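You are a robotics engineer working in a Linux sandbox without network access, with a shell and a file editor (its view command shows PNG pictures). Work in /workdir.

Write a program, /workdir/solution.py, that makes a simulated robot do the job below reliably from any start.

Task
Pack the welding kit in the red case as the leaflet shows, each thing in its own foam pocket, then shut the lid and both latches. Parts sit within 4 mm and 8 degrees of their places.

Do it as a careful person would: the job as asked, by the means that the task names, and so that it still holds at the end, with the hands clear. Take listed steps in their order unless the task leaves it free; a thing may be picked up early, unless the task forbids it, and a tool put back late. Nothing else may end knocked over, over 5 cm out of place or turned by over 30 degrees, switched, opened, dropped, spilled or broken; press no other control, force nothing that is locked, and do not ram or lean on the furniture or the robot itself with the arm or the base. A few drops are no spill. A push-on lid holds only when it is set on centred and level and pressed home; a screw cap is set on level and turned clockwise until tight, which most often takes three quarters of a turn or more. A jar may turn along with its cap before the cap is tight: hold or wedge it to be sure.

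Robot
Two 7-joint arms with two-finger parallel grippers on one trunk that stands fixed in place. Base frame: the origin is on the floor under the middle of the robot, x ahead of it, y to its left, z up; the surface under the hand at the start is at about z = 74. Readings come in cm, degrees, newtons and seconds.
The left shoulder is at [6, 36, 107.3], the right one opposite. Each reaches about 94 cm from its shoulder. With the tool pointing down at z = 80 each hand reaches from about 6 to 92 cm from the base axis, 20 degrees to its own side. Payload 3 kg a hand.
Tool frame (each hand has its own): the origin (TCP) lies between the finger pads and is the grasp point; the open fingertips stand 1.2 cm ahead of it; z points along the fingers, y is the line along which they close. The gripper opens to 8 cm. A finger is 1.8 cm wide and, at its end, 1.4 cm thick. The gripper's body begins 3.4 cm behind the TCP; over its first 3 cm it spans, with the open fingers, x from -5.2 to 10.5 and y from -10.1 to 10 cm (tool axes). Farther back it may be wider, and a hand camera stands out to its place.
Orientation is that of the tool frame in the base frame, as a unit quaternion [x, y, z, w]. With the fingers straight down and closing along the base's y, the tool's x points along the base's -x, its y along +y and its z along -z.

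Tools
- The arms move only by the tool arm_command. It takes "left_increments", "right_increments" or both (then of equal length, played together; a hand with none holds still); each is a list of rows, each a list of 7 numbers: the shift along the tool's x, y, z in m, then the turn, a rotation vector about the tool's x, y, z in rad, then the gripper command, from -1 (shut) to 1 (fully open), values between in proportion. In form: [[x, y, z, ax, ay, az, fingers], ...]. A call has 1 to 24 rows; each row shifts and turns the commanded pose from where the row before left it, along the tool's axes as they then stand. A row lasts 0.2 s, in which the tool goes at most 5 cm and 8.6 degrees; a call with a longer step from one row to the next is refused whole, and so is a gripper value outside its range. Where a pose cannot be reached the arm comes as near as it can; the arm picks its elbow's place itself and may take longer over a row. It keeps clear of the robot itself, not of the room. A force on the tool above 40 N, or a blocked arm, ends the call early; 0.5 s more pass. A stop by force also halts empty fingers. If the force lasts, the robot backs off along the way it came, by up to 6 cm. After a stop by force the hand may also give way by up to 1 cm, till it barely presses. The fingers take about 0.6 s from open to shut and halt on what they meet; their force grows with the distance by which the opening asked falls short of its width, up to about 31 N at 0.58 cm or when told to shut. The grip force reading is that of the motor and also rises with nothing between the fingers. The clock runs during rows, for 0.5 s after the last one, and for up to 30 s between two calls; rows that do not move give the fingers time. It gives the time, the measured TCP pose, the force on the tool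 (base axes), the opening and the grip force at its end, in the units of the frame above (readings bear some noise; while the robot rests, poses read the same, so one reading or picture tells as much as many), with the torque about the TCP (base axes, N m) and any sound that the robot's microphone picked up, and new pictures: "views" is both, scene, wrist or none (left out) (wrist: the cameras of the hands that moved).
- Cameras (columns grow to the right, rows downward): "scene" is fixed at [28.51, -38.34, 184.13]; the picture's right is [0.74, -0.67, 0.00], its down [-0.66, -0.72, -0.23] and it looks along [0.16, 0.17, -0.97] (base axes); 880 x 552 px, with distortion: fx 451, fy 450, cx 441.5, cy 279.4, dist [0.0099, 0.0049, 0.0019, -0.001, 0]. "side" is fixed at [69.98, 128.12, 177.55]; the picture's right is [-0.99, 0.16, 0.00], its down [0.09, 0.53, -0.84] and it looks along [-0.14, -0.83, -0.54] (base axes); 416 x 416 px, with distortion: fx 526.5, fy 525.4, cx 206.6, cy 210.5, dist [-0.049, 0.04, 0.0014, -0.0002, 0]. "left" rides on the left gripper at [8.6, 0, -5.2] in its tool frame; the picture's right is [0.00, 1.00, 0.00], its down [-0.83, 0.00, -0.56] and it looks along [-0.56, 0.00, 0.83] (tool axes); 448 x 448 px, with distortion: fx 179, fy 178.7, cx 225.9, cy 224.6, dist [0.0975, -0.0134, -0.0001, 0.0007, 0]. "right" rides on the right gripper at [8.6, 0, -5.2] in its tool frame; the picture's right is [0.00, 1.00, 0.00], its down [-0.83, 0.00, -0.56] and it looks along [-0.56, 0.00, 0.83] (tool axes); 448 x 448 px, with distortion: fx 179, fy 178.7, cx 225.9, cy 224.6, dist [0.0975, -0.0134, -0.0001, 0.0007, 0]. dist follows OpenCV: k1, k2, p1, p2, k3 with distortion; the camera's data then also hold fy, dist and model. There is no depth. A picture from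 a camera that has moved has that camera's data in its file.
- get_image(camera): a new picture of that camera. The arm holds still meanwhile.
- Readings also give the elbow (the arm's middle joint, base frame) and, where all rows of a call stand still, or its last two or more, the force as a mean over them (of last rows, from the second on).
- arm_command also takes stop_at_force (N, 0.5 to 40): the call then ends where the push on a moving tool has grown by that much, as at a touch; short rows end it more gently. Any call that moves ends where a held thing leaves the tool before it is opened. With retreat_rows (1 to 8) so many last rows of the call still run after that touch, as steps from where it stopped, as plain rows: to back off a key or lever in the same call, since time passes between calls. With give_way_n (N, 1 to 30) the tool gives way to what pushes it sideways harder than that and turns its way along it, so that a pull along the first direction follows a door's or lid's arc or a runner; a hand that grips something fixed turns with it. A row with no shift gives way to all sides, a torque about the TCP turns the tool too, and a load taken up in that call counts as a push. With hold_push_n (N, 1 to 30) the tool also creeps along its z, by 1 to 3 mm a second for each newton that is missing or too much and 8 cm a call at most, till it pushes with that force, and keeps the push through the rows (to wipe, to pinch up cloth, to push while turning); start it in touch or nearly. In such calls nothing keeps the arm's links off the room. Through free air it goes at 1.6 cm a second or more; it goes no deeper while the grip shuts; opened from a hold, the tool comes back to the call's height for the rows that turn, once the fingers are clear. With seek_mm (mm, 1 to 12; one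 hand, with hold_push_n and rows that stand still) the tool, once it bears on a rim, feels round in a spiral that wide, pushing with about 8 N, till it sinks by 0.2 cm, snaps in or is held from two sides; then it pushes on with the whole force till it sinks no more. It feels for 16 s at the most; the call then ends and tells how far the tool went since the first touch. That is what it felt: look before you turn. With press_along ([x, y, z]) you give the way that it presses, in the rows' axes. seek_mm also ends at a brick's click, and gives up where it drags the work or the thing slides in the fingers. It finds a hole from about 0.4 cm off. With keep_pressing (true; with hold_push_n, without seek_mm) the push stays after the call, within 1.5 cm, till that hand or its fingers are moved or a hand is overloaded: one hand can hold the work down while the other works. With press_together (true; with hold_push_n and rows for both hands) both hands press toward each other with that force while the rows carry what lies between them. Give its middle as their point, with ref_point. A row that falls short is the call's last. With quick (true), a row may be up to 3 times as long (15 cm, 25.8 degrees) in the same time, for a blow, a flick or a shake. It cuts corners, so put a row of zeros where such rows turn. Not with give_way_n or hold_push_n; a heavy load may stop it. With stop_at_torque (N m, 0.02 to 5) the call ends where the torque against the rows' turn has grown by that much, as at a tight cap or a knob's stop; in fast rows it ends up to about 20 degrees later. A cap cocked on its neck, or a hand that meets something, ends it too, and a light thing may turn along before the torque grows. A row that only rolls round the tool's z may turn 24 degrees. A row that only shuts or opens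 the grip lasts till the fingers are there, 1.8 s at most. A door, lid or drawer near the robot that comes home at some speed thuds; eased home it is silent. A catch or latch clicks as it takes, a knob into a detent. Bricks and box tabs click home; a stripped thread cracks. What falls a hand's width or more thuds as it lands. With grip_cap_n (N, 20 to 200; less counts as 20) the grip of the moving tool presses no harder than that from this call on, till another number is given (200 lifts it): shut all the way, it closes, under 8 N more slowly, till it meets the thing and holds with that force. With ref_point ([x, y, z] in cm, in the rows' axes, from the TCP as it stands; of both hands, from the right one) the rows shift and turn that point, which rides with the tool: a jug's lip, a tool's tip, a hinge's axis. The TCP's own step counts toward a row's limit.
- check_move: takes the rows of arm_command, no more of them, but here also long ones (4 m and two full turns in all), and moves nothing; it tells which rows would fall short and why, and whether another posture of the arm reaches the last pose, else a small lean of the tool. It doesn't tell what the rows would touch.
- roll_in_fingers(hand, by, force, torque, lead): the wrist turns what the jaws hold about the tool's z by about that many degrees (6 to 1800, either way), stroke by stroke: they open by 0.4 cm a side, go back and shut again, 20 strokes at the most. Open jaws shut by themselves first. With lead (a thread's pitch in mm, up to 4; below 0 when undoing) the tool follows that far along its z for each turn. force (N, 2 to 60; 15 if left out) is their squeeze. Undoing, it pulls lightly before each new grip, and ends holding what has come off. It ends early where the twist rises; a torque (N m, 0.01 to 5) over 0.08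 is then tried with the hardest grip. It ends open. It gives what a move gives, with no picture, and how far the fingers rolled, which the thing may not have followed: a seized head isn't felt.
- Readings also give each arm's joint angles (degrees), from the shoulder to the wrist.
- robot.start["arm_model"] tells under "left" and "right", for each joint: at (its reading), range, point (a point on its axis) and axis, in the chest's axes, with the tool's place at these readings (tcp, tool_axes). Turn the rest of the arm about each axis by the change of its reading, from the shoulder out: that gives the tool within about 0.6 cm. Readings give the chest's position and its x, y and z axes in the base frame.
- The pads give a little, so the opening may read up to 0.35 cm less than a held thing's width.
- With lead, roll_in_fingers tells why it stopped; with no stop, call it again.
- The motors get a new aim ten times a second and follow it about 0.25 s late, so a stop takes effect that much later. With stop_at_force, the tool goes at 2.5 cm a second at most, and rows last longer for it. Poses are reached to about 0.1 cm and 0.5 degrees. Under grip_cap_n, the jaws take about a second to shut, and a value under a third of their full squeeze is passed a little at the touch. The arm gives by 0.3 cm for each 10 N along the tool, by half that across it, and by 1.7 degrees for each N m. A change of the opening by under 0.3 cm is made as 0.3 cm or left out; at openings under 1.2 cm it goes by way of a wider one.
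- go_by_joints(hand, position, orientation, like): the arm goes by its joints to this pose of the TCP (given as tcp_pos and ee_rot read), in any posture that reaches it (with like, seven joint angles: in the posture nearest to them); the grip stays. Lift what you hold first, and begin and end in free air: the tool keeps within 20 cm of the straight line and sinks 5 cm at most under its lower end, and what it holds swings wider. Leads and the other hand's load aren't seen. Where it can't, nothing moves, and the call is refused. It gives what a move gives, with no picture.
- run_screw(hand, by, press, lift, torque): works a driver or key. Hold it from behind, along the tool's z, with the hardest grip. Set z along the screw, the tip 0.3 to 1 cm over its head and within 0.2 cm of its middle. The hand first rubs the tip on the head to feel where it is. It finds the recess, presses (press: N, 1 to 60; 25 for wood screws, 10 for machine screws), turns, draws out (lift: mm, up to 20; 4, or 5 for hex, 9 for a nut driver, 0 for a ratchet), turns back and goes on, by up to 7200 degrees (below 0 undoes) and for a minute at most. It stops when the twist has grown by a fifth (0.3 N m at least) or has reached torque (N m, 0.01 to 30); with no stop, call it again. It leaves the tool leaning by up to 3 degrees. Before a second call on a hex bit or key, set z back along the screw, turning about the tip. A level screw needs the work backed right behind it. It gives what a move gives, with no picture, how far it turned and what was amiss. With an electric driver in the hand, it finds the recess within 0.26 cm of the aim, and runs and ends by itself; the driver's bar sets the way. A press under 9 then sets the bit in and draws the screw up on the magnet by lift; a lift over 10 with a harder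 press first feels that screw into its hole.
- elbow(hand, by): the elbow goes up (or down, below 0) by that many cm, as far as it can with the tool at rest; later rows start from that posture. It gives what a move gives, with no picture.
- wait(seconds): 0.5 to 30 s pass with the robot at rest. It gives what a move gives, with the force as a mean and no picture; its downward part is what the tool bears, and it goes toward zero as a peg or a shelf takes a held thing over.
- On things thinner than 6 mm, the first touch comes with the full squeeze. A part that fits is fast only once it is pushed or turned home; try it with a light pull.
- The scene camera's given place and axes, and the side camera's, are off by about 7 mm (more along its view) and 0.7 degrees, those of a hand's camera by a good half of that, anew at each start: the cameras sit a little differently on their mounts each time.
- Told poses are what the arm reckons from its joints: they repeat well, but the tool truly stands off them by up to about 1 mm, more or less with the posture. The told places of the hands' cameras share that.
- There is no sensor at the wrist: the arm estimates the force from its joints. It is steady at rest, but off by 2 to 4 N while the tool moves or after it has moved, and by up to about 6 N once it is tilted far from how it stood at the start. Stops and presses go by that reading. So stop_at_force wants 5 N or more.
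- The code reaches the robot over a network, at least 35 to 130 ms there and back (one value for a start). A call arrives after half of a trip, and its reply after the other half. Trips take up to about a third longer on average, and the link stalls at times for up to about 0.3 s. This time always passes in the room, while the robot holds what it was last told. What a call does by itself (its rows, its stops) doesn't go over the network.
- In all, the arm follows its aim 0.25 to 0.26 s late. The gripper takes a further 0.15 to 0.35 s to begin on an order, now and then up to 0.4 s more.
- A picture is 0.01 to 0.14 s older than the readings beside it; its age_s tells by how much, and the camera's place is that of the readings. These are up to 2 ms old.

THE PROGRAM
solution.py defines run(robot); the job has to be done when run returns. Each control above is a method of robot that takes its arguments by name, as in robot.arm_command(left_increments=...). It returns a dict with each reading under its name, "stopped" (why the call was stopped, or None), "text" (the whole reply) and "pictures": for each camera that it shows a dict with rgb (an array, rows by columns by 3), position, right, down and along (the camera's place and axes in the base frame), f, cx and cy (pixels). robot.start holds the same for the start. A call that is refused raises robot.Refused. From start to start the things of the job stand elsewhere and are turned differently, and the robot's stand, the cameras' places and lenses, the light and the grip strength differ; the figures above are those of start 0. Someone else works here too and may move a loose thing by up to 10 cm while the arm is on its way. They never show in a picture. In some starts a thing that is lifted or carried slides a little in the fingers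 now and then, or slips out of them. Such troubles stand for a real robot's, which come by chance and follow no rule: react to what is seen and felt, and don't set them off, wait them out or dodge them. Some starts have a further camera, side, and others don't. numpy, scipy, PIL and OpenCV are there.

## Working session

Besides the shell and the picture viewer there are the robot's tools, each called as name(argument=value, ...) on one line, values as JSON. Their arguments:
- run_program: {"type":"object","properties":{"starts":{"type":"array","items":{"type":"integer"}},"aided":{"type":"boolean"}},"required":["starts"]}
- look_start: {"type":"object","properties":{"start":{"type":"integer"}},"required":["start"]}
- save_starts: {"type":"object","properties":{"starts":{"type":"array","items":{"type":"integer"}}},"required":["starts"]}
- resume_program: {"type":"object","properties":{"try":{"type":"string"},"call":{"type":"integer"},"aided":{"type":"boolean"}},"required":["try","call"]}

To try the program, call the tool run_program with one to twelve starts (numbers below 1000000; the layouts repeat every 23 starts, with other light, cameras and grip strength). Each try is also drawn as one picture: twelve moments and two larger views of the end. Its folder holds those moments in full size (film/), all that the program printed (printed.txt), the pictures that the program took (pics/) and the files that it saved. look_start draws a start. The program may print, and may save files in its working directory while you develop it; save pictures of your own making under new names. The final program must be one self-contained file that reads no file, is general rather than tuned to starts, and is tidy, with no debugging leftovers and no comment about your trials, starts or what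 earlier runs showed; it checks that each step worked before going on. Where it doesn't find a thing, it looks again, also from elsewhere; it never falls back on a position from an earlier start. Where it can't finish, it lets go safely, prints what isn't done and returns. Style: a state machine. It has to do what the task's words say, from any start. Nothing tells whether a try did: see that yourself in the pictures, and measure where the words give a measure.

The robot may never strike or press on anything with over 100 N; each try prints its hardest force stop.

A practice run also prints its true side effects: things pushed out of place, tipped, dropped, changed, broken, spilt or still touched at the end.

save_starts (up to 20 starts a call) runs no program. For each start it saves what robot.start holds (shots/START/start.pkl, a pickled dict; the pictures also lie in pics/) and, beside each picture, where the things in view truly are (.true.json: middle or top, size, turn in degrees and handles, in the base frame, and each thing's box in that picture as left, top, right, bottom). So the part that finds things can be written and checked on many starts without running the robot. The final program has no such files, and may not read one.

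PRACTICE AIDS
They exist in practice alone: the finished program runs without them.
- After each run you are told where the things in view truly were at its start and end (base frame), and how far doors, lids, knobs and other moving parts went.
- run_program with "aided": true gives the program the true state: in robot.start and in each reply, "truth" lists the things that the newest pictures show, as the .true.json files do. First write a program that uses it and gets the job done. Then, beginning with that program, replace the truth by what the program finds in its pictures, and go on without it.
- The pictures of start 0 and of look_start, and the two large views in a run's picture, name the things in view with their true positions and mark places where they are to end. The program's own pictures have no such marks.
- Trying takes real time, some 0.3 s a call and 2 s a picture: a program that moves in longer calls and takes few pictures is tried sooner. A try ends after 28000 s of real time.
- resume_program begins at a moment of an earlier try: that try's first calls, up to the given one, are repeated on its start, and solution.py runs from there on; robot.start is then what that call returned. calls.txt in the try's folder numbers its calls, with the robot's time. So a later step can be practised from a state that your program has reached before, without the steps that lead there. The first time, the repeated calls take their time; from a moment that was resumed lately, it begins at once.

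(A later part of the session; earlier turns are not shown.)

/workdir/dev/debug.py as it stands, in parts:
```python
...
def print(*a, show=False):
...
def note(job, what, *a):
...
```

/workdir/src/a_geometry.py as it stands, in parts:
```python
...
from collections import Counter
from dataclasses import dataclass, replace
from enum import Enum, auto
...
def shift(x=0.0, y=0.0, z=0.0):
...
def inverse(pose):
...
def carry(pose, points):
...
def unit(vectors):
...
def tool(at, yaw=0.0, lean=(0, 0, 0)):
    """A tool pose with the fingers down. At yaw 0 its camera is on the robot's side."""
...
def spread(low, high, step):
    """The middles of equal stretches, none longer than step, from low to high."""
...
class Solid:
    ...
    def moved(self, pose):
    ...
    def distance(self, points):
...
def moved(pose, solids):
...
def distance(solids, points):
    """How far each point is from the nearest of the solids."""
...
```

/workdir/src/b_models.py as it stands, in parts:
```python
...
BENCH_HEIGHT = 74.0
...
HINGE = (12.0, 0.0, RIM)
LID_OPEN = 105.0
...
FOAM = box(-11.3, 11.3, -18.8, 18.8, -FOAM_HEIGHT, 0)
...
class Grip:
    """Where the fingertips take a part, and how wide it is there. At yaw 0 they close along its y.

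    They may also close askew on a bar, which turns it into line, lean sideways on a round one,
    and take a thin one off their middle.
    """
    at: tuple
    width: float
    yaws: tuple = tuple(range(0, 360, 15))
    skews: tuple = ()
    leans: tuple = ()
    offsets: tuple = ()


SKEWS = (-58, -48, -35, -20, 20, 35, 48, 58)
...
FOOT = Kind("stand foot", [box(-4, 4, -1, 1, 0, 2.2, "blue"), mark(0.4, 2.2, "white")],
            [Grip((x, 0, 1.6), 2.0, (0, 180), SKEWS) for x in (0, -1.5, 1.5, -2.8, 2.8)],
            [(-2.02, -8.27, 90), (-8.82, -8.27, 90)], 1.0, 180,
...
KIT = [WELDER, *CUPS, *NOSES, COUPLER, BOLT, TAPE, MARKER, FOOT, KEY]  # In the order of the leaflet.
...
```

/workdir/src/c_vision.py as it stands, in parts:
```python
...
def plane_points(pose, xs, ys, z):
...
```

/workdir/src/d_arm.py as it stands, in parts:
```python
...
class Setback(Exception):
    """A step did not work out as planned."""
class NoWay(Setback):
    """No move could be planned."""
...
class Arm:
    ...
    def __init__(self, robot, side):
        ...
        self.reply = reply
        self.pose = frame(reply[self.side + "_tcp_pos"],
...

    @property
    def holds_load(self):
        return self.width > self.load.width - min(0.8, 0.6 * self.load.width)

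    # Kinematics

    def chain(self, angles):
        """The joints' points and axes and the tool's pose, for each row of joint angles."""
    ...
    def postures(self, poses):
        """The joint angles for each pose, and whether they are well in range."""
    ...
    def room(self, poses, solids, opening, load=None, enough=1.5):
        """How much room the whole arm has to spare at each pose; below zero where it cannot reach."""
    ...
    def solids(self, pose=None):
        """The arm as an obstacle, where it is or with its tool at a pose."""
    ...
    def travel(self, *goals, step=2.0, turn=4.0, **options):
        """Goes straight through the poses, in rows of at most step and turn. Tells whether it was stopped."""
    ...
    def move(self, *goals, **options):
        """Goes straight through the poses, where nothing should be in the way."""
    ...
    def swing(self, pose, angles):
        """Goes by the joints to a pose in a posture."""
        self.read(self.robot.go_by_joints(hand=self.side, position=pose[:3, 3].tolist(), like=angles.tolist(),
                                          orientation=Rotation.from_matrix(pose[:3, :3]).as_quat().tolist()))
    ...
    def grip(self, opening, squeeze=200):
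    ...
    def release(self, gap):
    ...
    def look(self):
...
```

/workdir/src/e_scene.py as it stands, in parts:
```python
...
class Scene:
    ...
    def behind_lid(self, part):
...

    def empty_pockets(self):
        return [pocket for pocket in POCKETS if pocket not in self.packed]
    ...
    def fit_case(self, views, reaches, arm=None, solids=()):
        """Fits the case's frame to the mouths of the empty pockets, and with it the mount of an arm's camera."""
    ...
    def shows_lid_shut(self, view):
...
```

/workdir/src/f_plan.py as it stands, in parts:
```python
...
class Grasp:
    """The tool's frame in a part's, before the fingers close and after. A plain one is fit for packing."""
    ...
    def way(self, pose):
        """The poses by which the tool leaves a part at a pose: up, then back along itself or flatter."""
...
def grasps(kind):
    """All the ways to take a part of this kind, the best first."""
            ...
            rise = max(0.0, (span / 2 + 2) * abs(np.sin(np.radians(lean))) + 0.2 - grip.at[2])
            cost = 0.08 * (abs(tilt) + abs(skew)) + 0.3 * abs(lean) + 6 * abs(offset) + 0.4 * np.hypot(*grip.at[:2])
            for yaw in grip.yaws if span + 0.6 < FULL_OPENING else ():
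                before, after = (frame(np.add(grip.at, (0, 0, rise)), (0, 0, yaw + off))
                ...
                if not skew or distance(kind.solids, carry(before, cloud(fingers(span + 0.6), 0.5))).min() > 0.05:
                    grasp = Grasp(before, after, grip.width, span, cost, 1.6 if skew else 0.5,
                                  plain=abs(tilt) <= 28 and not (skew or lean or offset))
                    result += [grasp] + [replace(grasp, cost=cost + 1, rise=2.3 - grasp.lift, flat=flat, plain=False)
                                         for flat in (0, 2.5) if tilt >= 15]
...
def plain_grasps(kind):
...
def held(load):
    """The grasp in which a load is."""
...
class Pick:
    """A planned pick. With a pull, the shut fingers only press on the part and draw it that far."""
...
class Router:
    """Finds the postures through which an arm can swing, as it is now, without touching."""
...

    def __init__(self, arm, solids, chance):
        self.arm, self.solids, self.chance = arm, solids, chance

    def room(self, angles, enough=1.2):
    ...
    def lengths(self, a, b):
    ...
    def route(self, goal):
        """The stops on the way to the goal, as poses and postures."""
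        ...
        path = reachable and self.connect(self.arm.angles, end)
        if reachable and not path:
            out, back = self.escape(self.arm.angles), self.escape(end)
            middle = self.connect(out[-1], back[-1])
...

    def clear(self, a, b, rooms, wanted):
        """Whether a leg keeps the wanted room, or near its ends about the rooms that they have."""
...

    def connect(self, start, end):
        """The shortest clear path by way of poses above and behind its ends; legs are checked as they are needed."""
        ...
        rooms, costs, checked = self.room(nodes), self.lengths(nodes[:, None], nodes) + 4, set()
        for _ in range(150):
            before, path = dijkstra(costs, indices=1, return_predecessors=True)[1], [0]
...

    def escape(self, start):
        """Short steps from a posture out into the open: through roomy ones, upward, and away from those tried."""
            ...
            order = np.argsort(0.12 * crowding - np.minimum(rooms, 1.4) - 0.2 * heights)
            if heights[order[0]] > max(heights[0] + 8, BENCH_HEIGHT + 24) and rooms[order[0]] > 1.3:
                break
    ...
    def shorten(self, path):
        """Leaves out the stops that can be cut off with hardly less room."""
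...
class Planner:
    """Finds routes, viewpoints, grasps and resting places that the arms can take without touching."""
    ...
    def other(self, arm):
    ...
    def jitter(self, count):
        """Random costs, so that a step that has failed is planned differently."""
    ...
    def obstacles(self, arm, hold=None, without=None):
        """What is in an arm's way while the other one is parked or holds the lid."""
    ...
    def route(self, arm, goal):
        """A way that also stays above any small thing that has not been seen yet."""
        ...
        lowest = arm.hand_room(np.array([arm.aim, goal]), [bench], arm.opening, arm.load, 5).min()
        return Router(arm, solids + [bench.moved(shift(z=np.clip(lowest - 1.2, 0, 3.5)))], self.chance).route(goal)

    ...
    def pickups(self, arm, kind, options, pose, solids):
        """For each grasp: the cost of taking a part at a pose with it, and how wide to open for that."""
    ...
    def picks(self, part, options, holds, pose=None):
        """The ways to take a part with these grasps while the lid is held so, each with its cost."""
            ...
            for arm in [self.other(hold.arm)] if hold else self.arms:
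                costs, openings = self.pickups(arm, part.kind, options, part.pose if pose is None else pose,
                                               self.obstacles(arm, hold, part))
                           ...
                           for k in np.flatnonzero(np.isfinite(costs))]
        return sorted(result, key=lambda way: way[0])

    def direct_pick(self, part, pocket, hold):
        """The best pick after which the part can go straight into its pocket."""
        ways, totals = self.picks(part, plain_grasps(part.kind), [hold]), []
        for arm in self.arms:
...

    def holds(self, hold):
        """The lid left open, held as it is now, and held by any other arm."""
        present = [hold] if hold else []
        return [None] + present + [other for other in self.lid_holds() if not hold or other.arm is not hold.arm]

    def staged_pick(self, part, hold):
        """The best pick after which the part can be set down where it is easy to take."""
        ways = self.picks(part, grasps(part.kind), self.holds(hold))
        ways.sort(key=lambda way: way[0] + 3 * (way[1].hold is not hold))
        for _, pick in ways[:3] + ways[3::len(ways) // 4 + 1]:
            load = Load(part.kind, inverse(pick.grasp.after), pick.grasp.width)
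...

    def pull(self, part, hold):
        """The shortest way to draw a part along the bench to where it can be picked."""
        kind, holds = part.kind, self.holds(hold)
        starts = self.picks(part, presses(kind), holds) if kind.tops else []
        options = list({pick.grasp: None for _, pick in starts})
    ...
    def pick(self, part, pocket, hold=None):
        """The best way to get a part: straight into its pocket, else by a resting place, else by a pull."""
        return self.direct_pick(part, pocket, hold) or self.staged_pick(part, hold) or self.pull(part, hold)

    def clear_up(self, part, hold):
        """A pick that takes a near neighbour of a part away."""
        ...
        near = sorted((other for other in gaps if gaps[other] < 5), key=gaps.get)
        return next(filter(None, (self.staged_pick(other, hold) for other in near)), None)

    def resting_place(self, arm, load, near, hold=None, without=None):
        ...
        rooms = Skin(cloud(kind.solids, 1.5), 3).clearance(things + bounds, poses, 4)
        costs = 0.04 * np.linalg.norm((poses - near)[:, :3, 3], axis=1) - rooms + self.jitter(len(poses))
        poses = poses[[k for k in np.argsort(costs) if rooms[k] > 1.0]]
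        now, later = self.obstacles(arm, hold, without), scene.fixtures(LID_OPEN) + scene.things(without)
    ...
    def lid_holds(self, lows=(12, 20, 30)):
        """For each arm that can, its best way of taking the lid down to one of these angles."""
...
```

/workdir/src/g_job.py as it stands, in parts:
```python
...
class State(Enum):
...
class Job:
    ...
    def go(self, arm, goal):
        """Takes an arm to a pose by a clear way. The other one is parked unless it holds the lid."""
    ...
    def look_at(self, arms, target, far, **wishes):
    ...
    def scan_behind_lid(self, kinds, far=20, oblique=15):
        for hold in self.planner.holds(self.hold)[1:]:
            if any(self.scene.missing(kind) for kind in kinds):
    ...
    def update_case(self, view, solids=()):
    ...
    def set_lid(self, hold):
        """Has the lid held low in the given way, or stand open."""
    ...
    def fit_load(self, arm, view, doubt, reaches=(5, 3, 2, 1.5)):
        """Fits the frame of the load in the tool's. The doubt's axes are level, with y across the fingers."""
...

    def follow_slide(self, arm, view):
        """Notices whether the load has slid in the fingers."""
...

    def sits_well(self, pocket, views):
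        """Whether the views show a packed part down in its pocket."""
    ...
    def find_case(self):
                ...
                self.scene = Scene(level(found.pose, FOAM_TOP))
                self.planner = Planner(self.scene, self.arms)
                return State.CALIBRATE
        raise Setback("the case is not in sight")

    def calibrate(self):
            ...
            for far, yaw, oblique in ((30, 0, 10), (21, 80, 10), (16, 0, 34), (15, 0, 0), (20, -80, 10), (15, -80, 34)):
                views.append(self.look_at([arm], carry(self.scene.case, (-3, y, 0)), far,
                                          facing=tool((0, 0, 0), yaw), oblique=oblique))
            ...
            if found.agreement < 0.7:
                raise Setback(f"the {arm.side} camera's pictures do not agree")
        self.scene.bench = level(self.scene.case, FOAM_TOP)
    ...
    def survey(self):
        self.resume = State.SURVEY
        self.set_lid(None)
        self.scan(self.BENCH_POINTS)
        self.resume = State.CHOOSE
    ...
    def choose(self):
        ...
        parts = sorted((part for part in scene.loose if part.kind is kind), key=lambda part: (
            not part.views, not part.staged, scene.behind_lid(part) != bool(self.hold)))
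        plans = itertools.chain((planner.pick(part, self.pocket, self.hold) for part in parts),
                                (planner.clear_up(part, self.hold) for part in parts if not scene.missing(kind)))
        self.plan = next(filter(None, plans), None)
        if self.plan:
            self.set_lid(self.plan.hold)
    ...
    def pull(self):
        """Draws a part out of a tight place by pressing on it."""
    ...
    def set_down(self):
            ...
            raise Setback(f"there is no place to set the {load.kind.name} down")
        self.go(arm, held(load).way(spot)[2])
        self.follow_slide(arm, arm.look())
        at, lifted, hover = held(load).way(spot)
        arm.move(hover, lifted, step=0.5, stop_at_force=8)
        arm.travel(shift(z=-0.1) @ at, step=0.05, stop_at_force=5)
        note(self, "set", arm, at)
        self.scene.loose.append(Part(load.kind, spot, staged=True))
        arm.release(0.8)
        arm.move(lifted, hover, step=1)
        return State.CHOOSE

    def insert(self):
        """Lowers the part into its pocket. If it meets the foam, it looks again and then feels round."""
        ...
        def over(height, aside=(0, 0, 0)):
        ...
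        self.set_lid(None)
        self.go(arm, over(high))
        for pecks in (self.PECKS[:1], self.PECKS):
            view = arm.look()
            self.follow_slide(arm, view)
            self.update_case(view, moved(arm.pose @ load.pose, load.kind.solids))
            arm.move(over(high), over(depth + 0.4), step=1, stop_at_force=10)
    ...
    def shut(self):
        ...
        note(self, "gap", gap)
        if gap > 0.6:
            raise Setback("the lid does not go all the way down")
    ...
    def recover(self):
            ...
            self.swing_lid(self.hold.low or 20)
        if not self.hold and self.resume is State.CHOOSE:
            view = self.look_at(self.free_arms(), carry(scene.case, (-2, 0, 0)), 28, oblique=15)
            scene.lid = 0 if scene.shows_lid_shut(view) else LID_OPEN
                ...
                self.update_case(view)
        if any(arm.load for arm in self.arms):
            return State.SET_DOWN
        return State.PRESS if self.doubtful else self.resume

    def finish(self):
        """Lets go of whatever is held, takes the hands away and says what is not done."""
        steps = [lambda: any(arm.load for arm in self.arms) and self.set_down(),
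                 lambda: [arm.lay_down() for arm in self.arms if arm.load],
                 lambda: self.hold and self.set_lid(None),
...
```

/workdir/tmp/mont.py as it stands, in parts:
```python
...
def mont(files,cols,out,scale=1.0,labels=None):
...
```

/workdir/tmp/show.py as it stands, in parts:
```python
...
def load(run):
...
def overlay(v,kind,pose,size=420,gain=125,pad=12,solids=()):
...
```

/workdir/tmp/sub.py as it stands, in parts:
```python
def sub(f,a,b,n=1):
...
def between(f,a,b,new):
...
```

```bash
cd /workdir && head -c 3500 runs/024_start13/debug.txt; echo; cd tmp && python why.py "[(13,'small cup',(29,18))]"; python feas.py 13
```

```text
[0s cpu0 call0] FIND_CASE 
   #0 spot 0.91 n1092 d[ 0.13 -0.06  0.35] r[-0.   0.  -0.5] z76.53
[9s cpu1 call4] CALIBRATE 
   #6 calibrate 0.97 n4950 d[0. 0. 0.] r[0. 0. 0.] z76.18
   #12 calibrate 0.98 n5255 d[0. 0. 0.] r[0. 0. 0.] z76.18
[66s cpu8 call32] SURVEY 
   #26 case 0.99 n731 d[-0.1  -0.09 -0.01] r[ 0.   0.  -0.1] z76.17
[208s cpu48 call99] CHOOSE welder(2,-36,-177) woodenblo(-11,38,0) tapemeasu(-4,-25,-102) standfoot(6,27,49) key(20,-28,-1) coupler(21,34) coupler(20,23) mediumnos(2,37) mediumcup(-14,25) largecupd(-5,45) largenose(30,30) smallnose(-17,3) bolt(-18,34) bolt(-4,34) bolt(-5,23) standfoot(28,1,60) marker(26,-15,-162) smallcupd(29,19)
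[246s cpu50 call109] INSPECT welder [  2.3 -36.2] right yaw-87 slant0 skew0 open7.4 lid105.0  
   #30 inspect 0.80 n193 d[-0.01 -0.   -0.  ] r[ 0. -0.  0.] z73.98
[251s cpu50 call112] CHOOSE welder(2,-36,-177) woodenblo(-11,38,0) tapemeasu(-4,-25,-102) standfoot(6,27,49) key(20,-28,-1) coupler(21,34) coupler(20,23) mediumnos(2,37) mediumcup(-14,25) largecupd(-5,45) largenose(30,30) smallnose(-17,3) bolt(-18,34) bolt(-4,34) bolt(-5,23) standfoot(28,1,60) marker(26,-15,-162) smallcupd(29,19)
[251s cpu50 call112] PICK welder [  2.3 -36.2] right yaw-87 slant0 skew0 open7.4 lid105.0 direct 
   #31 hover 0.78 n346 d[ 0.02 -0.02 -0.01] r[ 0. -0.  0.] z73.97
   #31 last 0.73 n152 d[ 0.01 -0.02  0.  ] r[ 0. -0.  0.] z73.98
   #32 load 0.72 n81 d[ 0.    0.04 -0.01] r[ 0.1 -0.  -0.2]
[264s cpu51 call119] INSERT 
   #33 load 0.70 n81 d[-0.  0. -0.] r[ 0. -0. -0.]
   #33 case 0.96 n341 d[0.07 0.01 0.  ] r[ 0.   0.  -0.1] z76.17
      call128 arm_command [] stopped in row 2 (right hand): the force on the tool changed by as much as was asked; the commanded pose now lies on the row's line, as far along as the tool got
   down d[-0.02  0.11  0.  ] r[ 0.2 -0.   0.3] F[ 0.8  0.9 -2.7] w6.15 q[ 16.  21.   2. 142.  -1.  17.  18.] (True, np.float64(0.0))
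[285s cpu52 call130] CHECK 
   #34 check 0.85 n120 d[-0.    0.11  0.01] r[ 0.2 -0.3  0.4] z74.57
[286s cpu52 call131] CHOOSE 
CHOOSE: the small cup die cannot be reached
[286s cpu54 call131] RECOVER 
   #35 case 0.99 n726 d[-0.    0.   -0.02] r[-0.  -0.  -0.1] z76.15
[297s cpu54 call137] CHOOSE 
[297s cpu54 call137] SEARCH 
   #49 case 0.99 n380 d[ 0.03 -0.    0.02] r[0.  0.  0.1] z76.17
   no look (24, -16) no camera gets a view of that place
   #52 case 0.99 n566 d[0.13 0.09 0.  ] r[ 0. -0.  0.] z76.18
[521s cpu72 call250] CHOOSE woodenblo(-11,38,0) tapemeasu(-4,-25,-102) standfoot(6,27,49) key(20,-28,-1) coupler(21,34) coupler(20,23) mediumnos(2,37) mediumcup(-14,25) largecupd(-5,45) largenose(30,30) smallnose(-17,3) bolt(-18,34) bolt(-4,34) bolt(-5,23) standfoot(28,1,60) marker(26,-15,-162)
[521s cpu72 call250] SEARCH 
   #59 case 0.98 n377 d[-0.09 -0.14 -0.02] r[-0.   0.  -0.3] z76.16
   no look (24, -16) no camera gets a view of that place
   #75 case 0.99 n380 d[ 0.09 -0.01  0.02] r[-0.  -0.  -0.1] z76.18
   no look (24, -16) no camera gets a view of that place
   #78 case 0.99 n407 d[ 0.14  0.05 -0.02] r[-0.  -0.   0.2] z76.16
[822s cpu99 call389] CHOOSE woodenblo(-11,38,0) tapemeasu(-4,-25,-102) standfoot(6,27,49) key(20,-28,-1) coupler(21,34) coupler(20,23) mediumnos(2,37) mediumcup(-14,25) largecupd(-5,45) largenose(30,30) smallnose(-17,3) bolt(-18,34) bolt(-4,34) bolt(-5,23) standfoot(28,1,60) marker(26,-15,-162)
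[822s cpu99 call389] SEARCH 
[836s cpu103 call396] CHOOSE woodenblo(-11,38,0) tapemeasu(-4,-25,-102) standfoot(6,27,49) key(20,-28,-1)
L 13 small cup [28.8 17.9 -2.2] -20
   l y170 t58 s0 -0.5 wrist/[19  0 12] | -0.5 wrist/[19  0 12] | -0.5 palm/[19  0 12]
   lL y140 t40 s0 reach j4=29 | reach j4=33 | reach j4=18
   lL y155 t34 s0 0.3 palm/[37 25  8] | 0.3 palm/[37 25  8] | 0.6 wrist/[37  0 17]
   rL y140 t40 s0 0.7 link0/[1 0 7] | 0.9 wrist/[37  0 17] | 0.8 cam/[37  0 17]
L13 r-11/20 l11/12 smacup(29,18)lLt34 cou(20,22)rLt0 mar(25,-15)rLt40s35 stafoo(27,0)rLt40 key(20,-28)rLt0 26
```

```bash
cd /workdir && grep -n -A32 "878s.*PICK" runs/024_start14/debug.txt | cut -c1-260; ls runs/024_start14/ runs/024_start14/film
```

```text
233:[878s cpu90 call471] PICK stand foot [28.2 16.8] left yaw-172 slant46 skew58 open6.8 lid12.0  
234-   #109 hover 1.00 n118 d[ 0.    0.   -0.01] r[ 0.   0.  -0.1] z73.96
235-   #109 last 1.00 n64 d[-0.    0.01 -0.  ] r[ 0.   0.  -0.1] z73.96
236-   #110 load 0.40 n35 d[ 0.24  0.01 -0.01] r[-0.  -0.   1.3]
237-[895s cpu90 call478] SET_DOWN 
238-   #111 load 0.04 n35 d[-0.  0. -0.] r[-0. -0. -0.]
239-   #111 load 0.68 n43 d[-0.3  -0.01 -0.19] r[  0.  -34.5   1. ]
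240-      call493 arm_command [] stopped in row 18 (left hand): the force on the tool passed its limit at 40 N (the readings are from after the stop); the commanded pose is now the measured one
241-SET_DOWN: the left arm did not get through (stopped in row 18 (left hand): the force on the tool passed its limit at 40 N (the readings are from after the stop); the commanded pose is now the measured one)
242-[933s cpu94 call493] RECOVER 
243-[935s cpu94 call494] SET_DOWN 
244-SET_DOWN: there is no place to set the stand foot down
245-[964s cpu97 call503] RECOVER 
246-   #112 case 1.00 n194 d[ 0.09 -0.03  0.01] r[ 0.  -0.  -0.1] z76.17
247-[975s cpu97 call509] SET_DOWN 
248-SET_DOWN: there is no place to set the stand foot down
249-[975s cpu99 call509] RECOVER 
250-   #113 case 0.98 n194 d[-0.12  0.02  0.05] r[-0.  -0.   0.2] z76.22
251-[984s cpu99 call514] SET_DOWN 
252-SET_DOWN: there is no place to set the stand foot down
253-[984s cpu100 call514] RECOVER 
254-   #114 case 0.97 n194 d[ 0.05 -0.02 -0.03] r[ 0.   0.  -0.2] z76.19
255-[992s cpu101 call519] SET_DOWN 
256-SET_DOWN: there is no place to set the stand foot down
257-[992s cpu102 call519] RECOVER 
258-   #115 case 1.00 n194 d[ 0.03  0.03 -0.02] r[ 0. -0.  0.] z76.17
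259-[1000s cpu102 call524] SET_DOWN 
260-SET_DOWN: there is no place to set the stand foot down
261-[1000s cpu104 call524] RECOVER 
262-   #116 case 0.99 n136 d[-0.06 -0.    0.03] r[-0.  0.  0.] z76.20
263-[1010s cpu104 call529] SET_DOWN 
264-SET_DOWN: there is no place to set the stand foot down
265-[1010s cpu106 call529] RECOVER 
runs/024_start14/:
calls.txt
debug.txt
film
film.png
log.pkl
pics
printed.txt
solution.py

runs/024_start14/film:
00_0s.png
01_35s.png
02_71s.png
03_110s.png
04_197s.png
05_276s.png
06_343s.png
07_476s.png
08_656s.png
09_809s.png
10_949s.png
11_1091s.png
```

```bash
cd /workdir && cat tmp/show.py tmp/mont.py tmp/sub.py; cat tmp/fake.py
```

```text
import sys,pickle,numpy as np,cv2,itertools
sys.path.insert(0,'/workdir'); sys.path.insert(0,'/workdir/tmp')
import solution as S
from mont import mont
def canvas(v,crop=None,sc=2,gain=125):
    H,W=v.image.shape[:2]; x0,y0,x1,y1=[int(round(t)) for t in (crop or (0,0,W,H))]
    im=np.clip(v.image*gain,0,255).astype(np.uint8)[:,:,::-1]
    im=cv2.copyMakeBorder(im,300,300,300,300,0)[y0+300:y1+300,x0+300:x1+300]
    return cv2.resize(im,None,fx=sc,fy=sc,interpolation=cv2.INTER_CUBIC),(x0,y0,sc)
def dots(cv,uv,col=(0,255,255),r=1):
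    im,(x0,y0,sc)=cv
    for p in (np.reshape(uv,(-1,2))-(x0,y0)+.5)*sc-.5:
        cv2.circle(im,(int(p[0]*16),int(p[1]*16)),int(r*16),col,-1,cv2.LINE_AA,4)
def outl(cv,v,solids,step=.5,col=(0,255,255),r=.8):
    for s in solids:
        p=s.outline(v.eye,step)[0]
        if len(p):
            ok=(p-v.eye)@v.pose[:3,2]>1; dots(cv,v.project(p[ok]),col,r)
class FakeArm:
    def __init__(s,side,mount,camera): s.side=side; s.mount=mount; s.camera=camera
def load(run):
    d=pickle.load(open(f'/workdir/runs/{run}/log.pkl','rb')); arms={k:FakeArm(k,m,d.get('cameras',{}).get(k)) for k,m in d['mounts'].items()}
    vs=[]
    for e in d['log']:
        a=arms[e['side']]; a.pose=e['tool']; a.width=e['width']
        if a.camera is None: a.camera=S.inverse(a.pose)@S.camera_frame(e['pic'])
        v=S.View(e['pic'],a); v.e=e; vs.append(v)
    return d,vs
def overlay(v,kind,pose,size=420,gain=125,pad=12,solids=()):
    e=kind.edges(S.carry(S.inverse(pose),v.eye)); P=S.carry(pose,e[0]); ok=v.sees(P,solids)
    if not ok.any(): return np.zeros((size,size,3),np.uint8)
    P=P[ok]; uv=v.project(P); f,a,c=v.edges(P,e[1][ok]@pose[:3,:3].T,e[2][ok]@pose[:3,:3].T,e[3][ok],1.5)
    m=(uv.min(0)+uv.max(0))/2; h=round(np.ptp(uv,axis=0).max()/2+pad); m=m.round(); cv=canvas(v,(m[0]-h,m[1]-h,m[0]+h,m[1]+h),size/2/h,gain)
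    good=c*np.clip(2-np.abs(((f-uv)*a).sum(1))/.5,0,1)>.5
    dots(cv,uv[good],(255,255,0),1); dots(cv,uv[~good],(0,0,255),1); return cv[0][:size,:size]
import sys,cv2,numpy as np
def mont(files,cols,out,scale=1.0,labels=None):
    ims=[cv2.imread(f) if isinstance(f,str) else f for f in files]
    ims=[cv2.resize(i,None,fx=scale,fy=scale,interpolation=cv2.INTER_CUBIC if scale>1 else cv2.INTER_AREA) for i in ims]
    h=max(i.shape[0] for i in ims); w=max(i.shape[1] for i in ims)
    rows=(len(ims)+cols-1)//cols
    M=np.zeros((rows*h,cols*w,3),np.uint8)
    for k,i in enumerate(ims):
        r,c=divmod(k,cols); M[r*h:r*h+i.shape[0],c*w:c*w+i.shape[1]]=i
        if labels: cv2.putText(M,str(labels[k]),(c*w+4,r*h+16),0,0.5,(0,255,255),1)
    cv2.imwrite(out,M)
def sub(f,a,b,n=1):
    f='/workdir/'+f; s=open(f).read(); assert s.count(a)>=1,(f,a); open(f,'w').write(s.replace(a,b) if n==0 else s.replace(a,b,n))
def between(f,a,b,new):
    f='/workdir/'+f; s=open(f).read(); i=s.index(a); j=s.index(b,i) if b else len(s); open(f,'w').write(s[:i]+new+s[j:])
"""kinematic fake robot; vision is replaced by the truth"""
import sys,os; sys.path.insert(0,'/workdir/tmp')
k=int(sys.argv[1]); seed=int(sys.argv[2]) if len(sys.argv)>2 else 0
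os.makedirs(f'/workdir/tmp/fake/{k}',exist_ok=True); os.chdir(f'/workdir/tmp/fake/{k}')
from feas import *
from scipy.spatial.transform import Rotation as Ro
W,karms,_=setup(k,seed); K={a.side:a for a in karms}; W.held={}
class Robot:
    class Refused(Exception): pass
    def __init__(s): s.start=pickle.load(open(f'/workdir/shots/{k}/start.pkl','rb')); s.t=0; s.sw=0
    def reply(s,text=''):
        r=dict(stopped=None,text=text,time=s.t,pictures={})
        for n,a in K.items():
            r.update({n+'_tcp_pos':a.pose[:3,3],n+'_ee_rot':Ro.from_matrix(a.pose[:3,:3]).as_quat(),n+'_width':a.width,n+'_contact_force':[0,0,0],n+'_joint angles':a.angles})
        return r
    def arm_command(s,grip_cap_n=None,**kw):
        n='left' if 'left_increments' in kw else 'right'; a=K[n]; rows=kw[n+'_increments']; text=''
        for r in rows:
            assert np.linalg.norm(r[:3])<=.05 and np.degrees(np.linalg.norm(r[3:6]))<8.6
            a.pose=a.pose@S.frame(np.array(r[:3])*100,np.degrees(r[3:6])); s.t+=.2
        s.t+=.6; op=(rows[-1][6]+1)*4
        if any(any(r[:6]) for r in rows):
            an,ok=a.postures([a.pose]); a.angles=an[0]
            if not ok[0]: S.print('  !! out of reach',n,an[0].round())
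        if grip_cap_n:
            if op>0.01:
                if n in W.held:
                    p,rel=W.held.pop(n); p.pose=a.pose@rel
                    if p.pose[2,3]<74.3: p.pose[2,3]=74; W.loose.append(p)
                a.width=op
            elif grip_cap_n==20: a.width=3.0
            elif a.pose[2,3]<79:
                pl=job.plan; p=min(W.loose,key=lambda p:S.apart(p.pose,pl.part.pose)[0]); W.loose.remove(p); W.held[n]=(p,S.inverse(pl.grasp.after)); a.width=pl.grasp.width-.1
            else: a.width=0
        if job.resume is S.State.LATCH: text='heard: click'
        return s.reply(text)
    def go_by_joints(s,hand,position,orientation,like):
        a=K[hand]; P=a.chain(np.linspace(a.angles,like,20))[2][:,:3,3]; lo=min(a.pose[2,3],position[2])
        d=S.unit(P[-1]-P[0]); off=np.linalg.norm((P-P[0])-np.clip((P-P[0])@d,0,np.linalg.norm(P[-1]-P[0]))[:,None]*d,axis=1).max()
        if off>20 or P[:,2].min()<lo-5: S.print('  !! would refuse',off,lo-P[:,2].min())
        a.pose=S.frame(position,Ro.from_quat(orientation).as_rotvec(degrees=True)); a.angles=np.array(like); s.t+=3; s.sw+=1
        return s.reply()
class V:
    def __init__(s,arm): s.arm=arm; s.eye=S.carry(arm.pose,S.CAMERA_AT)
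S.Arm.look=lambda s: V(s)
S.spot_case=lambda v: W.case
S.Scene.fit_case=S.Scene.fit_full_case=lambda s,*a,**kw: S.Fit(W.case,1,100)
def near(p): return min([q for q in W.loose if q.kind is p.kind],key=lambda q:S.apart(p.pose,q.pose)[0])
def fit_part(s,views,p,*a,**kw):
    if getattr(p,'pulled',0): near(p).pose=p.pose
    return S.Fit(near(p).pose.copy(),1,100)
S.Scene.fit_part=fit_part
S.Scene.identify=lambda s,v,p:(p.kind,fit_part(s,v,p))
S.Scene.fit_packed=lambda s,v,po:S.Fit(s.case@s.packed[po],1,100)
S.Scene.shows_lid_shut=lambda s,v:False
def detect(s,views):
    for p in W.loose:
        if not any(S.apart(p.pose,q.pose)[0]<1 for q in s.loose) and any(np.linalg.norm(v.eye-p.pose[:3,3])<30 and not S.hidden(s.fixtures(),v.eye,p.pose[None,:3,3]+(0,0,1.5)).any() for v in views): s.loose.append(S.Part(p.kind,p.pose.copy()))
S.Scene.detect=detect
S.Job.fit_load=lambda s,arm,*a:S.Fit(arm.load.pose,1,100)
_pull=S.Job.pull
def pull(s): s.plan.part.pulled=1; return _pull(s)
S.Job.pull=pull
_ex=S.Router.escape
_sl=S.Job.take_lid; N=[0]
def tl(s,h): N[0]+=1; _sl(s,h)
S.Job.take_lid=tl
S.Fit.__str__=lambda s:''
r=Robot(); job=S.Job(S.Counting(r)); job.run()
T=open('debug.txt').read().split('\n'); bad=[l for l in T if '!!' in l or 'no look' in l or l[:4].isupper() and l[0]!='[']
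print(f"L{k} t{r.t:.0f} cpu{time.process_time():.0f} swings{r.sw} lid{N[0]} set{sum('] SET_DOWN' in l for l in T)}",T[-2][:60]); [print('   ',l[:150]) for l in bad[:7]]
```

```bash
cd /workdir && cat > tmp/t61.py <<'E'
import sys; sys.path.insert(0,'/workdir/tmp')
from show import *
d,vs=load('024_start14')
ims=[]
for n,what,pose,kind,case in d['notes']:
    if n in (110,111) and what=='load':
        ims.append(overlay(vs[n],S.FOOT,pose,size=330,pad=60))
mont(ims,3,'tmp/a.png')
for n in (109,110,111,112):
    t=vs[n].e['truth']; print(n,vs[n].tool[:3,3].round(1),[x for x in t if 'foot' in x['name']] if t else None)
E
python tmp/t61.py; python - <<'E'
import pickle
d=pickle.load(open('/workdir/runs/024_start15/log.pkl','rb'))
for e in d['log'][-1:]:
    print([x for x in e['truth'] if 'large nose' in x['name']])
E
sed -n 484,494p runs/024_start14/calls.txt | cut -c1-200
```

```text
109 [70.4  8.5 79.4] [{'name': 'blue stand foot', 'centre': [74.8, 7.8, 75.1], 'size': [8.0, 2.0, 2.2], 'yaw': 130.0, 'tilt': 0, 'foot_top_z': [74.0, 76.2]}, {'name': 'blue stand foot', 'centre': [44.6, -17.4, 76.3], 'size': [8.0, 2.0, 2.2], 'yaw': 90.0, 'tilt': 0, 'foot_top_z': [75.2, 77.4]}]
110 [73.6  8.9 77.1] [{'name': 'blue stand foot', 'centre': [77.1, 9.5, 75.1], 'size': [8.0, 2.0, 2.2], 'yaw': -171.0, 'tilt': 0, 'foot_top_z': [74.0, 76.2]}, {'name': 'blue stand foot', 'centre': [44.6, -17.4, 76.3], 'size': [8.0, 2.0, 2.2], 'yaw': 90.0, 'tilt': 0, 'foot_top_z': [75.2, 77.4]}]
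111 [65.3 28.1 82.1] [{'name': 'blue stand foot', 'centre': [67.7, 26.8, 79.1], 'size': [8.0, 2.0, 2.2], 'yaw': 150.0, 'tilt': 21, 'foot_top_z': [76.6, 81.6]}, {'name': 'blue stand foot', 'centre': [44.6, -17.4, 76.3], 'size': [8.0, 2.0, 2.2], 'yaw': 90.0, 'tilt': 0, 'foot_top_z': [75.2, 77.4]}]
112 [44.9 -9.3 97.8] [{'name': 'blue stand foot', 'centre': [38.5, 36.0, 123.2], 'size': [8.0, 2.0, 2.2], 'yaw': 2.0, 'tilt': 70, 'foot_top_z': [119.0, 127.3]}, {'name': 'blue stand foot', 'centre': [44.6, -17.4, 76.3], 'size': [8.0, 2.0, 2.2], 'yaw': 90.0, 'tilt': 0, 'foot_top_z': [75.2, 77.4]}]
[{'name': 'large nose die', 'centre': [51.2, 3.5, 78.5], 'size': [4.6, 4.6, 3.8], 'yaw': 55.0, 'tilt': 90, 'foot_top_z': [75.3, 81.6]}]
484 906.2 s go_by_joints
485 907.5 s go_by_joints
486 910.2 s go_by_joints
487 912.8 s go_by_joints
488 915.7 s go_by_joints
489 917.5 s go_by_joints
490 918.2 s arm_command
491 923.6 s arm_command
492 929.0 s arm_command
493 932.9 s arm_command
494 934.7 s arm_command
```

```bash
cd /workdir && grep -v "^ " runs/024_start20/debug.txt | cut -c1-330 | grep -v "^\[" | sort | uniq -c | head; grep -n "SEARCH\|CHOOSE:" runs/024_start13/debug.txt | cut -c1-120 | head -20; grep -A14 "1246s.*PICK" runs/024_start3/debug.txt | cut -c1-200; cat tmp/allfake.sh tmp/allfeas.sh
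```

```text
      4 CALIBRATE: it found no way there; nothing moved
      7 CALIBRATE: the left arm has no clear way
      1 Not done: pack the welder, pack the small cup die, pack the medium cup die, pack the large cup die, pack the small nose die, pack the medium nose die, pack the large nose die, pack the coupler, pack the coupler, pack the bolt, pack the bolt, pack the bolt, pack the tape measure, pack the marker, pack the stand foot, pack the sta
      1 mounts [(array([0.3 , 0.1 , 0.11]), array([0.07, 0.2 , 0.09])), (array([0., 0., 0.]), array([0., 0., 0.]))]
24:CHOOSE: the small cup die cannot be reached
28:[297s cpu54 call137] SEARCH 
33:[521s cpu72 call250] SEARCH 
40:[822s cpu99 call389] SEARCH 
47:CHOOSE: the small cup die cannot be reached
51:[890s cpu108 call417] SEARCH 
56:[1100s cpu128 call520] SEARCH 
63:[1447s cpu156 call683] SEARCH 
90:CHOOSE: the small cup die cannot be reached
94:[1672s cpu176 call774] SEARCH 
99:[1900s cpu195 call890] SEARCH 
[1246s cpu118 call638] PICK stand foot [  7.3 -31.8] right yaw-14 slant0 skew0 open3.2 lid12.0 direct 
   #141 hover 0.97 n107 d[ 0.    0.   -0.03] r[ 0.   0.  -0.2] z73.97
   #141 last 0.97 n64 d[ 0.04 -0.   -0.  ] r[0. 0. 0.] z73.97
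   #142 load 0.95 n44 d[0.02 0.   0.01] r[-0.   0.   0.1]
[1257s cpu118 call645] INSERT 
      call658 go_by_joints ['heard: thud'] stopped (right hand): the held thing left the tool; the commanded pose is now the measured one
INSERT: the stand foot has slipped out of the fingers
[1293s cpu118 call658] RECOVER 
      call659 arm_command ['heard: thud, thud'] None
   #143 case 1.00 n194 d[0.13 0.03 0.  ] r[-0.   0.  -0.1] z76.14
[1309s cpu119 call665] CHOOSE 
[1309s cpu119 call665] SEARCH 
[1330s cpu122 call680] CHOOSE woodenblo(-11,38,0) key(23,-26,-102)
[1330s cpu122 call680] SEARCH 
   #162 case 1.00 n49 d[-0.1   0.03  0.02] r[-0.   0.   0.3] z76.16
cd /workdir/tmp; rm -f fk_*.txt; echo $@ | tr ' ' '\n' | OMP_NUM_THREADS=1 xargs -P2 -I{} sh -c 'timeout 900 python3 fake.py {} $SEED > fk_{}.txt 2>&1'; for k in $@; do tail -n 8 fk_$k.txt; done
cd /workdir; (OMP_NUM_THREADS=1 timeout 570 python3 tmp/feas.py 0 1 2 3 4 5 6 7 8 9 10 11 > tmp/f1.txt 2>&1 & OMP_NUM_THREADS=1 timeout 570 python3 tmp/feas.py 12 13 14 15 16 17 18 19 20 21 22 > tmp/f2.txt 2>&1; wait); cat tmp/f1.txt tmp/f2.txt 
```

```bash
cd /workdir && cat > tmp/ed1.py <<'E'
import sys; sys.path.insert(0,'tmp')
from sub import *
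# models
sub('src/b_models.py',"yaws: tuple = tuple(range(0, 360, 15))","yaws: tuple = tuple(range(0, 360, 5))")
sub('src/b_models.py',"[Grip((x, 0, 1.6), 2.0, (0, 180), SKEWS) for x in (0, -1.5, 1.5, -2.8, 2.8)],","[Grip((x, 0, z), 2.0, (0, 180), SKEWS) for x in (0, -1.5, 1.5, -2.8, 2.8) for z in (1.15, 1.6)],")
# arm
sub('src/d_arm.py','''        """Goes by the joints to a pose in a posture."""
''','''        """Goes by the joints to a pose in a posture. A load is carried along that way slowly."""
        if self.load:
            self.move(*self.chain(np.linspace(self.angles, angles, 5))[2][1:-1], pose, step=1.6, turn=5)
            if np.abs(self.angles - angles).max() < 4:
                return
''')
sub('src/d_arm.py','''    @property
    def holds_load''','''    def make_way(self, y):
        """Moves the parking place out on the arm's own side, if it lies within 27 cm of that y."""
        side = np.sign(self.shoulder[1])
        out = max(0.0, 27 - side * (self.shoulder[1] - y))
        self.parking = tool(self.shoulder + (32 - 0.4 * out, side * out, 20))

    @property
    def holds_load''')
# scene
sub('src/e_scene.py','''    def empty_pockets(self):''','''    def hazard(self, points):
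        """How bad it would be if a part fell from each of these points."""
        x, y, z = np.moveaxis(carry(inverse(self.bench), points), -1, 0)
        below = points * (1, 1, 0) + (0, 0, BENCH_HEIGHT + 1.5)
        return (4 * (distance(moved(self.case, [FOAM]), below) < 2) + 20 * ((x < -19) | (y < -43)) + 0.5 * np.maximum(z - 5, 0)
                + 2 * sum(distance(part.solids, below) < 2.5 for part in self.loose))

    def empty_pockets(self):''')
# planner
f='src/f_plan.py'
sub(f,'''            cost = 0.08 * (abs(tilt) + abs(skew)) + 0.3 * abs(lean) + 6 * abs(offset) + 0.4 * np.hypot(*grip.at[:2])
''','''            cost = (0.08 * (abs(tilt) + abs(skew)) + 0.3 * abs(lean) + 6 * abs(offset) + 0.6 * np.hypot(*grip.at[:2])
                    + 3 * max(0.0, grip.at[2] + 1.2 - kind.height))
''')
sub(f,'''                    grasp = Grasp(before, after, grip.width, span, cost, 1.6 if skew else 0.5,
                                  plain=abs(tilt) <= 28 and not (skew or lean or offset))
                    result += [grasp] + [replace(grasp, cost=cost + 1,''','''                    grasp = Grasp(before, after, grip.width, span, cost + 3 * bool(yaw % 15), 1.6 if skew else 0.5,
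                                  plain=abs(tilt) <= 28 and not (skew or lean or offset or yaw % 15))
                    result += [grasp] + [replace(grasp, cost=grasp.cost + 1,''')
sub(f,'''    def __init__(self, arm, solids, chance):
        self.arm, self.solids, self.chance = arm, solids, chance
''','''    def __init__(self, arm, solids, hazard, chance):
        self.arm, self.solids, self.hazard, self.chance = arm, solids, hazard, chance
''')
between(f,'''        if reachable and not path:
            out, back''','''    def clear(self''','''        for height in (11, 24) if self.arm.load else (24,):
            if reachable and not path:
                out, back = self.escape(self.arm.angles, height), self.escape(end, height)
                middle = self.connect(out[-1], back[-1])
                path = middle and self.shorten(out[:-1] + middle + back[-2::-1])
        if not path:
            raise NoWay(f"the {self.arm.side} arm has no clear way")
        legs = [np.abs(b - a).max() / 25 if self.arm.load else self.lengths(a, b) / 45 for a, b in zip(path, path[1:])]
        stops = np.vstack([np.linspace(a, b, 2 + int(count))[1:] for a, b, count in zip(path, path[1:], legs)])
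        return list(zip([*self.arm.chain(stops)[2][:-1], goal], stops))

''')
between(f,'''    def connect(self, start, end):''','''        for _ in range(150):''','''    def vias(self, ends):
        """Poses above and behind the ends of a way and, for a load, on the level round about."""
        vias = [pose @ shift(z=-back) for pose in ends for back in (7, 15)]
        vias += [shift(*(-back * unit(pose[:2, 2])), up) @ pose for pose in ends for back, up in ((4, 0), (8, 2), (14, 7))]
        for pose, facing, up, back in itertools.product(ends, ends, (4, 10, 20), (0, 14)):
            vias.append(shift(*(pose[:3, 3] - facing[:3, 3] + (-back, 0, up))) @ facing)
        if self.arm.load:
            start, end = (ends @ self.arm.load.pose)[:, :3, 3]
            spots = plane_points(shift(*end[:2]), *[np.arange(-64, 65, 8)] * 2, max(start[2], end[2])).reshape(-1, 3)
            detours = cdist(spots, [start, end]).sum(1) - np.linalg.norm(end - start)
            for spot in spots[(detours < 22) & (self.hazard(spots) < 2)]:
                vias += [shift(*(spot - start)) @ ends[0], shift(*(spot - end)) @ ends[1]]
        return vias

    def costs(self, nodes):
        """The cost of each leg: its length and, for a load, the harm that a fall on it would do."""
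        costs = self.lengths(nodes[:, None], nodes) + 4
        if self.arm.load:
            places = (self.arm.chain(nodes)[2] @ self.arm.load.pose)[:, :3, 3]
            a, b = np.triu_indices(len(nodes), 1)
            harm = self.hazard(places[a] + spread(0, 1, 0.1)[:, None, None] * (places[b] - places[a])).mean(0)
            costs[a, b] = costs[b, a] = costs[a, b] + harm * (costs[a, b] + np.linalg.norm(places[b] - places[a], axis=1)) / 2
        return costs

    def connect(self, start, end):
        """The cheapest clear path from one posture to another; legs are checked as they are needed."""
        angles, reachable = self.arm.postures(self.vias(self.arm.chain(np.array([start, end]))[2]))
        nodes = np.vstack([start, end, angles[reachable & (self.room(angles) > 0.5)]])
        rooms, costs, checked = self.room(nodes), self.costs(nodes), set()
''')
sub(f,"for _ in range(150):","for _ in range(150 + len(nodes)):")
sub(f,"def escape(self, start):","def escape(self, start, height):")
sub(f,"if heights[order[0]] > max(heights[0] + 8, BENCH_HEIGHT + 24) and","if heights[order[0]] > max(heights[0] + height / 3, BENCH_HEIGHT + height) and")
sub(f,'''        return Router(arm, solids + [bench.moved(shift(z=np.clip(lowest - 1.2, 0, 3.5)))], self.chance).route(goal)''',
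'''        solids.append(bench.moved(shift(z=np.clip(lowest - 1.2, 0, 3.5))))
        return Router(arm, solids, self.scene.hazard, self.chance).route(goal)''')
between(f,'''                costs, openings = self.pickups(arm, part.kind, options, part.pose if''','''        return sorted(result, key=lambda way: way[0])''','''                solids, enough = self.obstacles(arm, hold, part), len(result) + 30
                for batch in (options[first:first + 800] for first in range(0, len(options), 800)):
                    if len(result) < enough:
                        costs, openings = self.pickups(arm, part.kind, batch, part.pose if pose is None else pose, solids)
                        result += [(costs[k], Pick(arm, part, batch[k], openings[k], hold))
                                   for k in np.flatnonzero(np.isfinite(costs))]
''')
sub(f,'''    def direct_pick(self, part, pocket, hold):''','''    def direct_pick(self, part, pocket):''')
sub(f,"plain_grasps(part.kind), [hold]), []","plain_grasps(part.kind), [None]), []")
between(f,'''    def holds(self, hold):''','''        for _, pick in ways[:3]''','''    def holds(self, hold):
        """The lid as it is now, left open, and held by any other arm."""
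        others = [other for other in self.lid_holds() if not hold or other.arm is not hold.arm]
        return [hold] + [None] * bool(hold) + others

    def staged_pick(self, part, holds):
        """The best pick after which the part can be set down where it is easy to take."""
        ways = self.picks(part, grasps(part.kind), holds)
        ways.sort(key=lambda way: way[0] + 3 * (way[1].hold is not holds[0]))
''')
sub(f,'''    def pull(self, part, hold):''','''    def pull(self, part, holds):''')
sub(f,"        kind, holds = part.kind, self.holds(hold)\n","        kind = part.kind\n")
between(f,'''        return self.direct_pick(part, pocket, hold) or''','''    def clear_up''','''        return (self.direct_pick(part, pocket) or self.staged_pick(part, self.holds(hold))
                or self.pull(part, self.holds(hold)))

    def fetch(self, hold):
        """While the lid is held low: a pick of any part that cannot be taken with the lid open."""
        parts = [part for part in self.scene.loose if part.kind.grips and not part.staged
                 and carry(inverse(self.scene.case), part.pose[:3, 3])[0] > HINGE[0]]
        parts.sort(key=lambda part: (not part.views, KIT.index(part.kind)))
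        return next(filter(None, (self.staged_pick(part, [hold]) for part in parts
                                  if not self.picks(part, grasps(part.kind), [None]))), None)

''')
sub(f,"(self.staged_pick(other, hold) for other in near)","(self.staged_pick(other, self.holds(hold)) for other in near)")
sub(f,'''        costs = 0.04 * np.linalg.norm((poses - near)[:, :3, 3], axis=1) - rooms + self.jitter(len(poses))
''','''        costs = (0.04 * np.linalg.norm((poses - near)[:, :3, 3], axis=1) - rooms + self.jitter(len(poses))
                 + 0.2 * np.maximum(carry(inverse(scene.bench), poses[:, :3, 3])[:, 0] - 13, 0))
''')
# job
f='src/g_job.py'
sub(f,"for hold in self.planner.holds(self.hold)[1:]:","for hold in filter(None, self.planner.holds(self.hold)):")
sub(f,'''                self.planner = Planner(self.scene, self.arms)
''','''                self.planner = Planner(self.scene, self.arms)
                arm.make_way(found.pose[1, 3])
''')
between(f,'''                views.append(self.look_at([arm], carry(self.scene.case, (-3, y, 0)), far,''','''                raise Setback(f"the {arm.side} camera''','''                with suppress(NoWay, self.robot.Refused):
                    views.append(self.look_at([arm], carry(self.scene.case, (-3, y, 0)), far,
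                                              facing=tool((0, 0, 0), yaw), oblique=oblique))
                found = self.scene.fit_case(views, (8, 6, 4, 3, 2, 1.5), arm)
                self.scene.case = found.pose
            note(self, "calibrate", found, self.scene.case)
            if len(views) < 4 or found.agreement < 0.7:
''')
sub('src/a_geometry.py',"from dataclasses import","from contextlib import suppress\nfrom dataclasses import")
sub(f,'''        self.plan = next(filter(None, plans), None)
''','''        self.plan = self.hold and planner.fetch(self.hold) or next(filter(None, plans), None)
''')
sub(f,"not part.views, not part.staged, scene.behind_lid(part) != bool(self.hold)))","not part.views, not part.staged, scene.behind_lid(part)))")
between(f,'''    def follow_slide(self''','''    def sits_well''','''    def has_slid(self, arm, view):
        """Notices whether the load has slid in the fingers, and how it sits now."""
        load = arm.load
        now = self.fit_load(arm, view, (0.01,) * 6, (1.5,))
        if now.agreement < load.agreement - 0.15:
            slid = self.fit_load(arm, view, (0.1, 0.02, 0.4, 0.2, 6, 1), (16, 10, 6, 3, 2, 1.5))
            if slid.agreement > now.agreement + 0.15:
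                load.pose, load.agreement = slid.pose, slid.agreement
                return True
        return False

''')
between(f,'''        self.go(arm, held(load).way(spot)[2])''','''        note(self, "set", arm, at)''','''        at, lifted, hover = held(load).way(spot)
        self.go(arm, hover)
        if self.has_slid(arm, arm.look()):
            return State.SET_DOWN
        if not arm.travel(lifted, step=0.4, stop_at_force=8):
            arm.travel(shift(z=-0.2) @ at, step=0.05, stop_at_force=5)
''')
sub(f,'''        arm.release(0.8)
        arm.move(lifted, hover, step=1)
        return State.CHOOSE

    def insert''','''        arm.release(0.8)
        arm.move(shift(z=0.5) @ arm.aim, hover, step=1)
        return State.CHOOSE

    def insert''')
sub(f,'''        self.set_lid(None)
        self.go(arm, over(high))''','''        self.go(arm, over(high))''')
sub(f,'''            self.follow_slide(arm, view)
''','''            if self.has_slid(arm, view):
                return State.INSERT
''')
sub(f,"if gap > 0.6:","if gap > 1.0:")
between(f,'''        if not self.hold and self.resume is State.CHOOSE:
            view''','''        return State.PRESS if self.doubtful''','''        if any(arm.load for arm in self.arms):
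            return State.SET_DOWN
        if not self.hold and self.resume is State.CHOOSE:
            view = self.look_at(self.arms, carry(scene.case, (-2, 0, 0)), 28, oblique=15)
            scene.lid = 0 if scene.shows_lid_shut(view) else LID_OPEN
            if scene.lid:
                self.update_case(view)
''')
E
python tmp/ed1.py && ./build.sh dev/debug.py
cd tmp && time bash allfake.sh 20 13
```

```text
L20 t1529 cpu90 swings234 lid4 set4 The kit is packed, the lid shut and both latches closed.
      !! out of reach right [ -18.   35.    6.  128.   -2.   -5. -221.]
      !! out of reach right [ 15.  36. -18. 130.  34. -13. 124.]
      !! out of reach right [   3.   30.  -14.  132.   -3.   -2. -210.]
      !! out of reach right [ -11.   24.   -2.  133.   -7.   12. -210.]
      !! out of reach right [-15.  20.  -1. 133.  -4.  24. 130.]
      !! out of reach right [-15.  17.   0. 134.   4.  27. 119.]
L13 t1673 cpu94 swings263 lid6 set3 The kit is packed, the lid shut and both latches closed.
      !! out of reach right [ -4.  26.   6. 128.  29.  13. 120.]
      !! out of reach right [  0.  19.   3. 133.  21.  16. 121.]
      !! out of reach right [ 37.  -0.  -0. 171.   0.   9.  36.]
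      !! out of reach right [ 37.  -8.  -0. 173.   0.  16.  37.]
real	1m36.351s
user	3m0.630s
sys	0m3.758s
```

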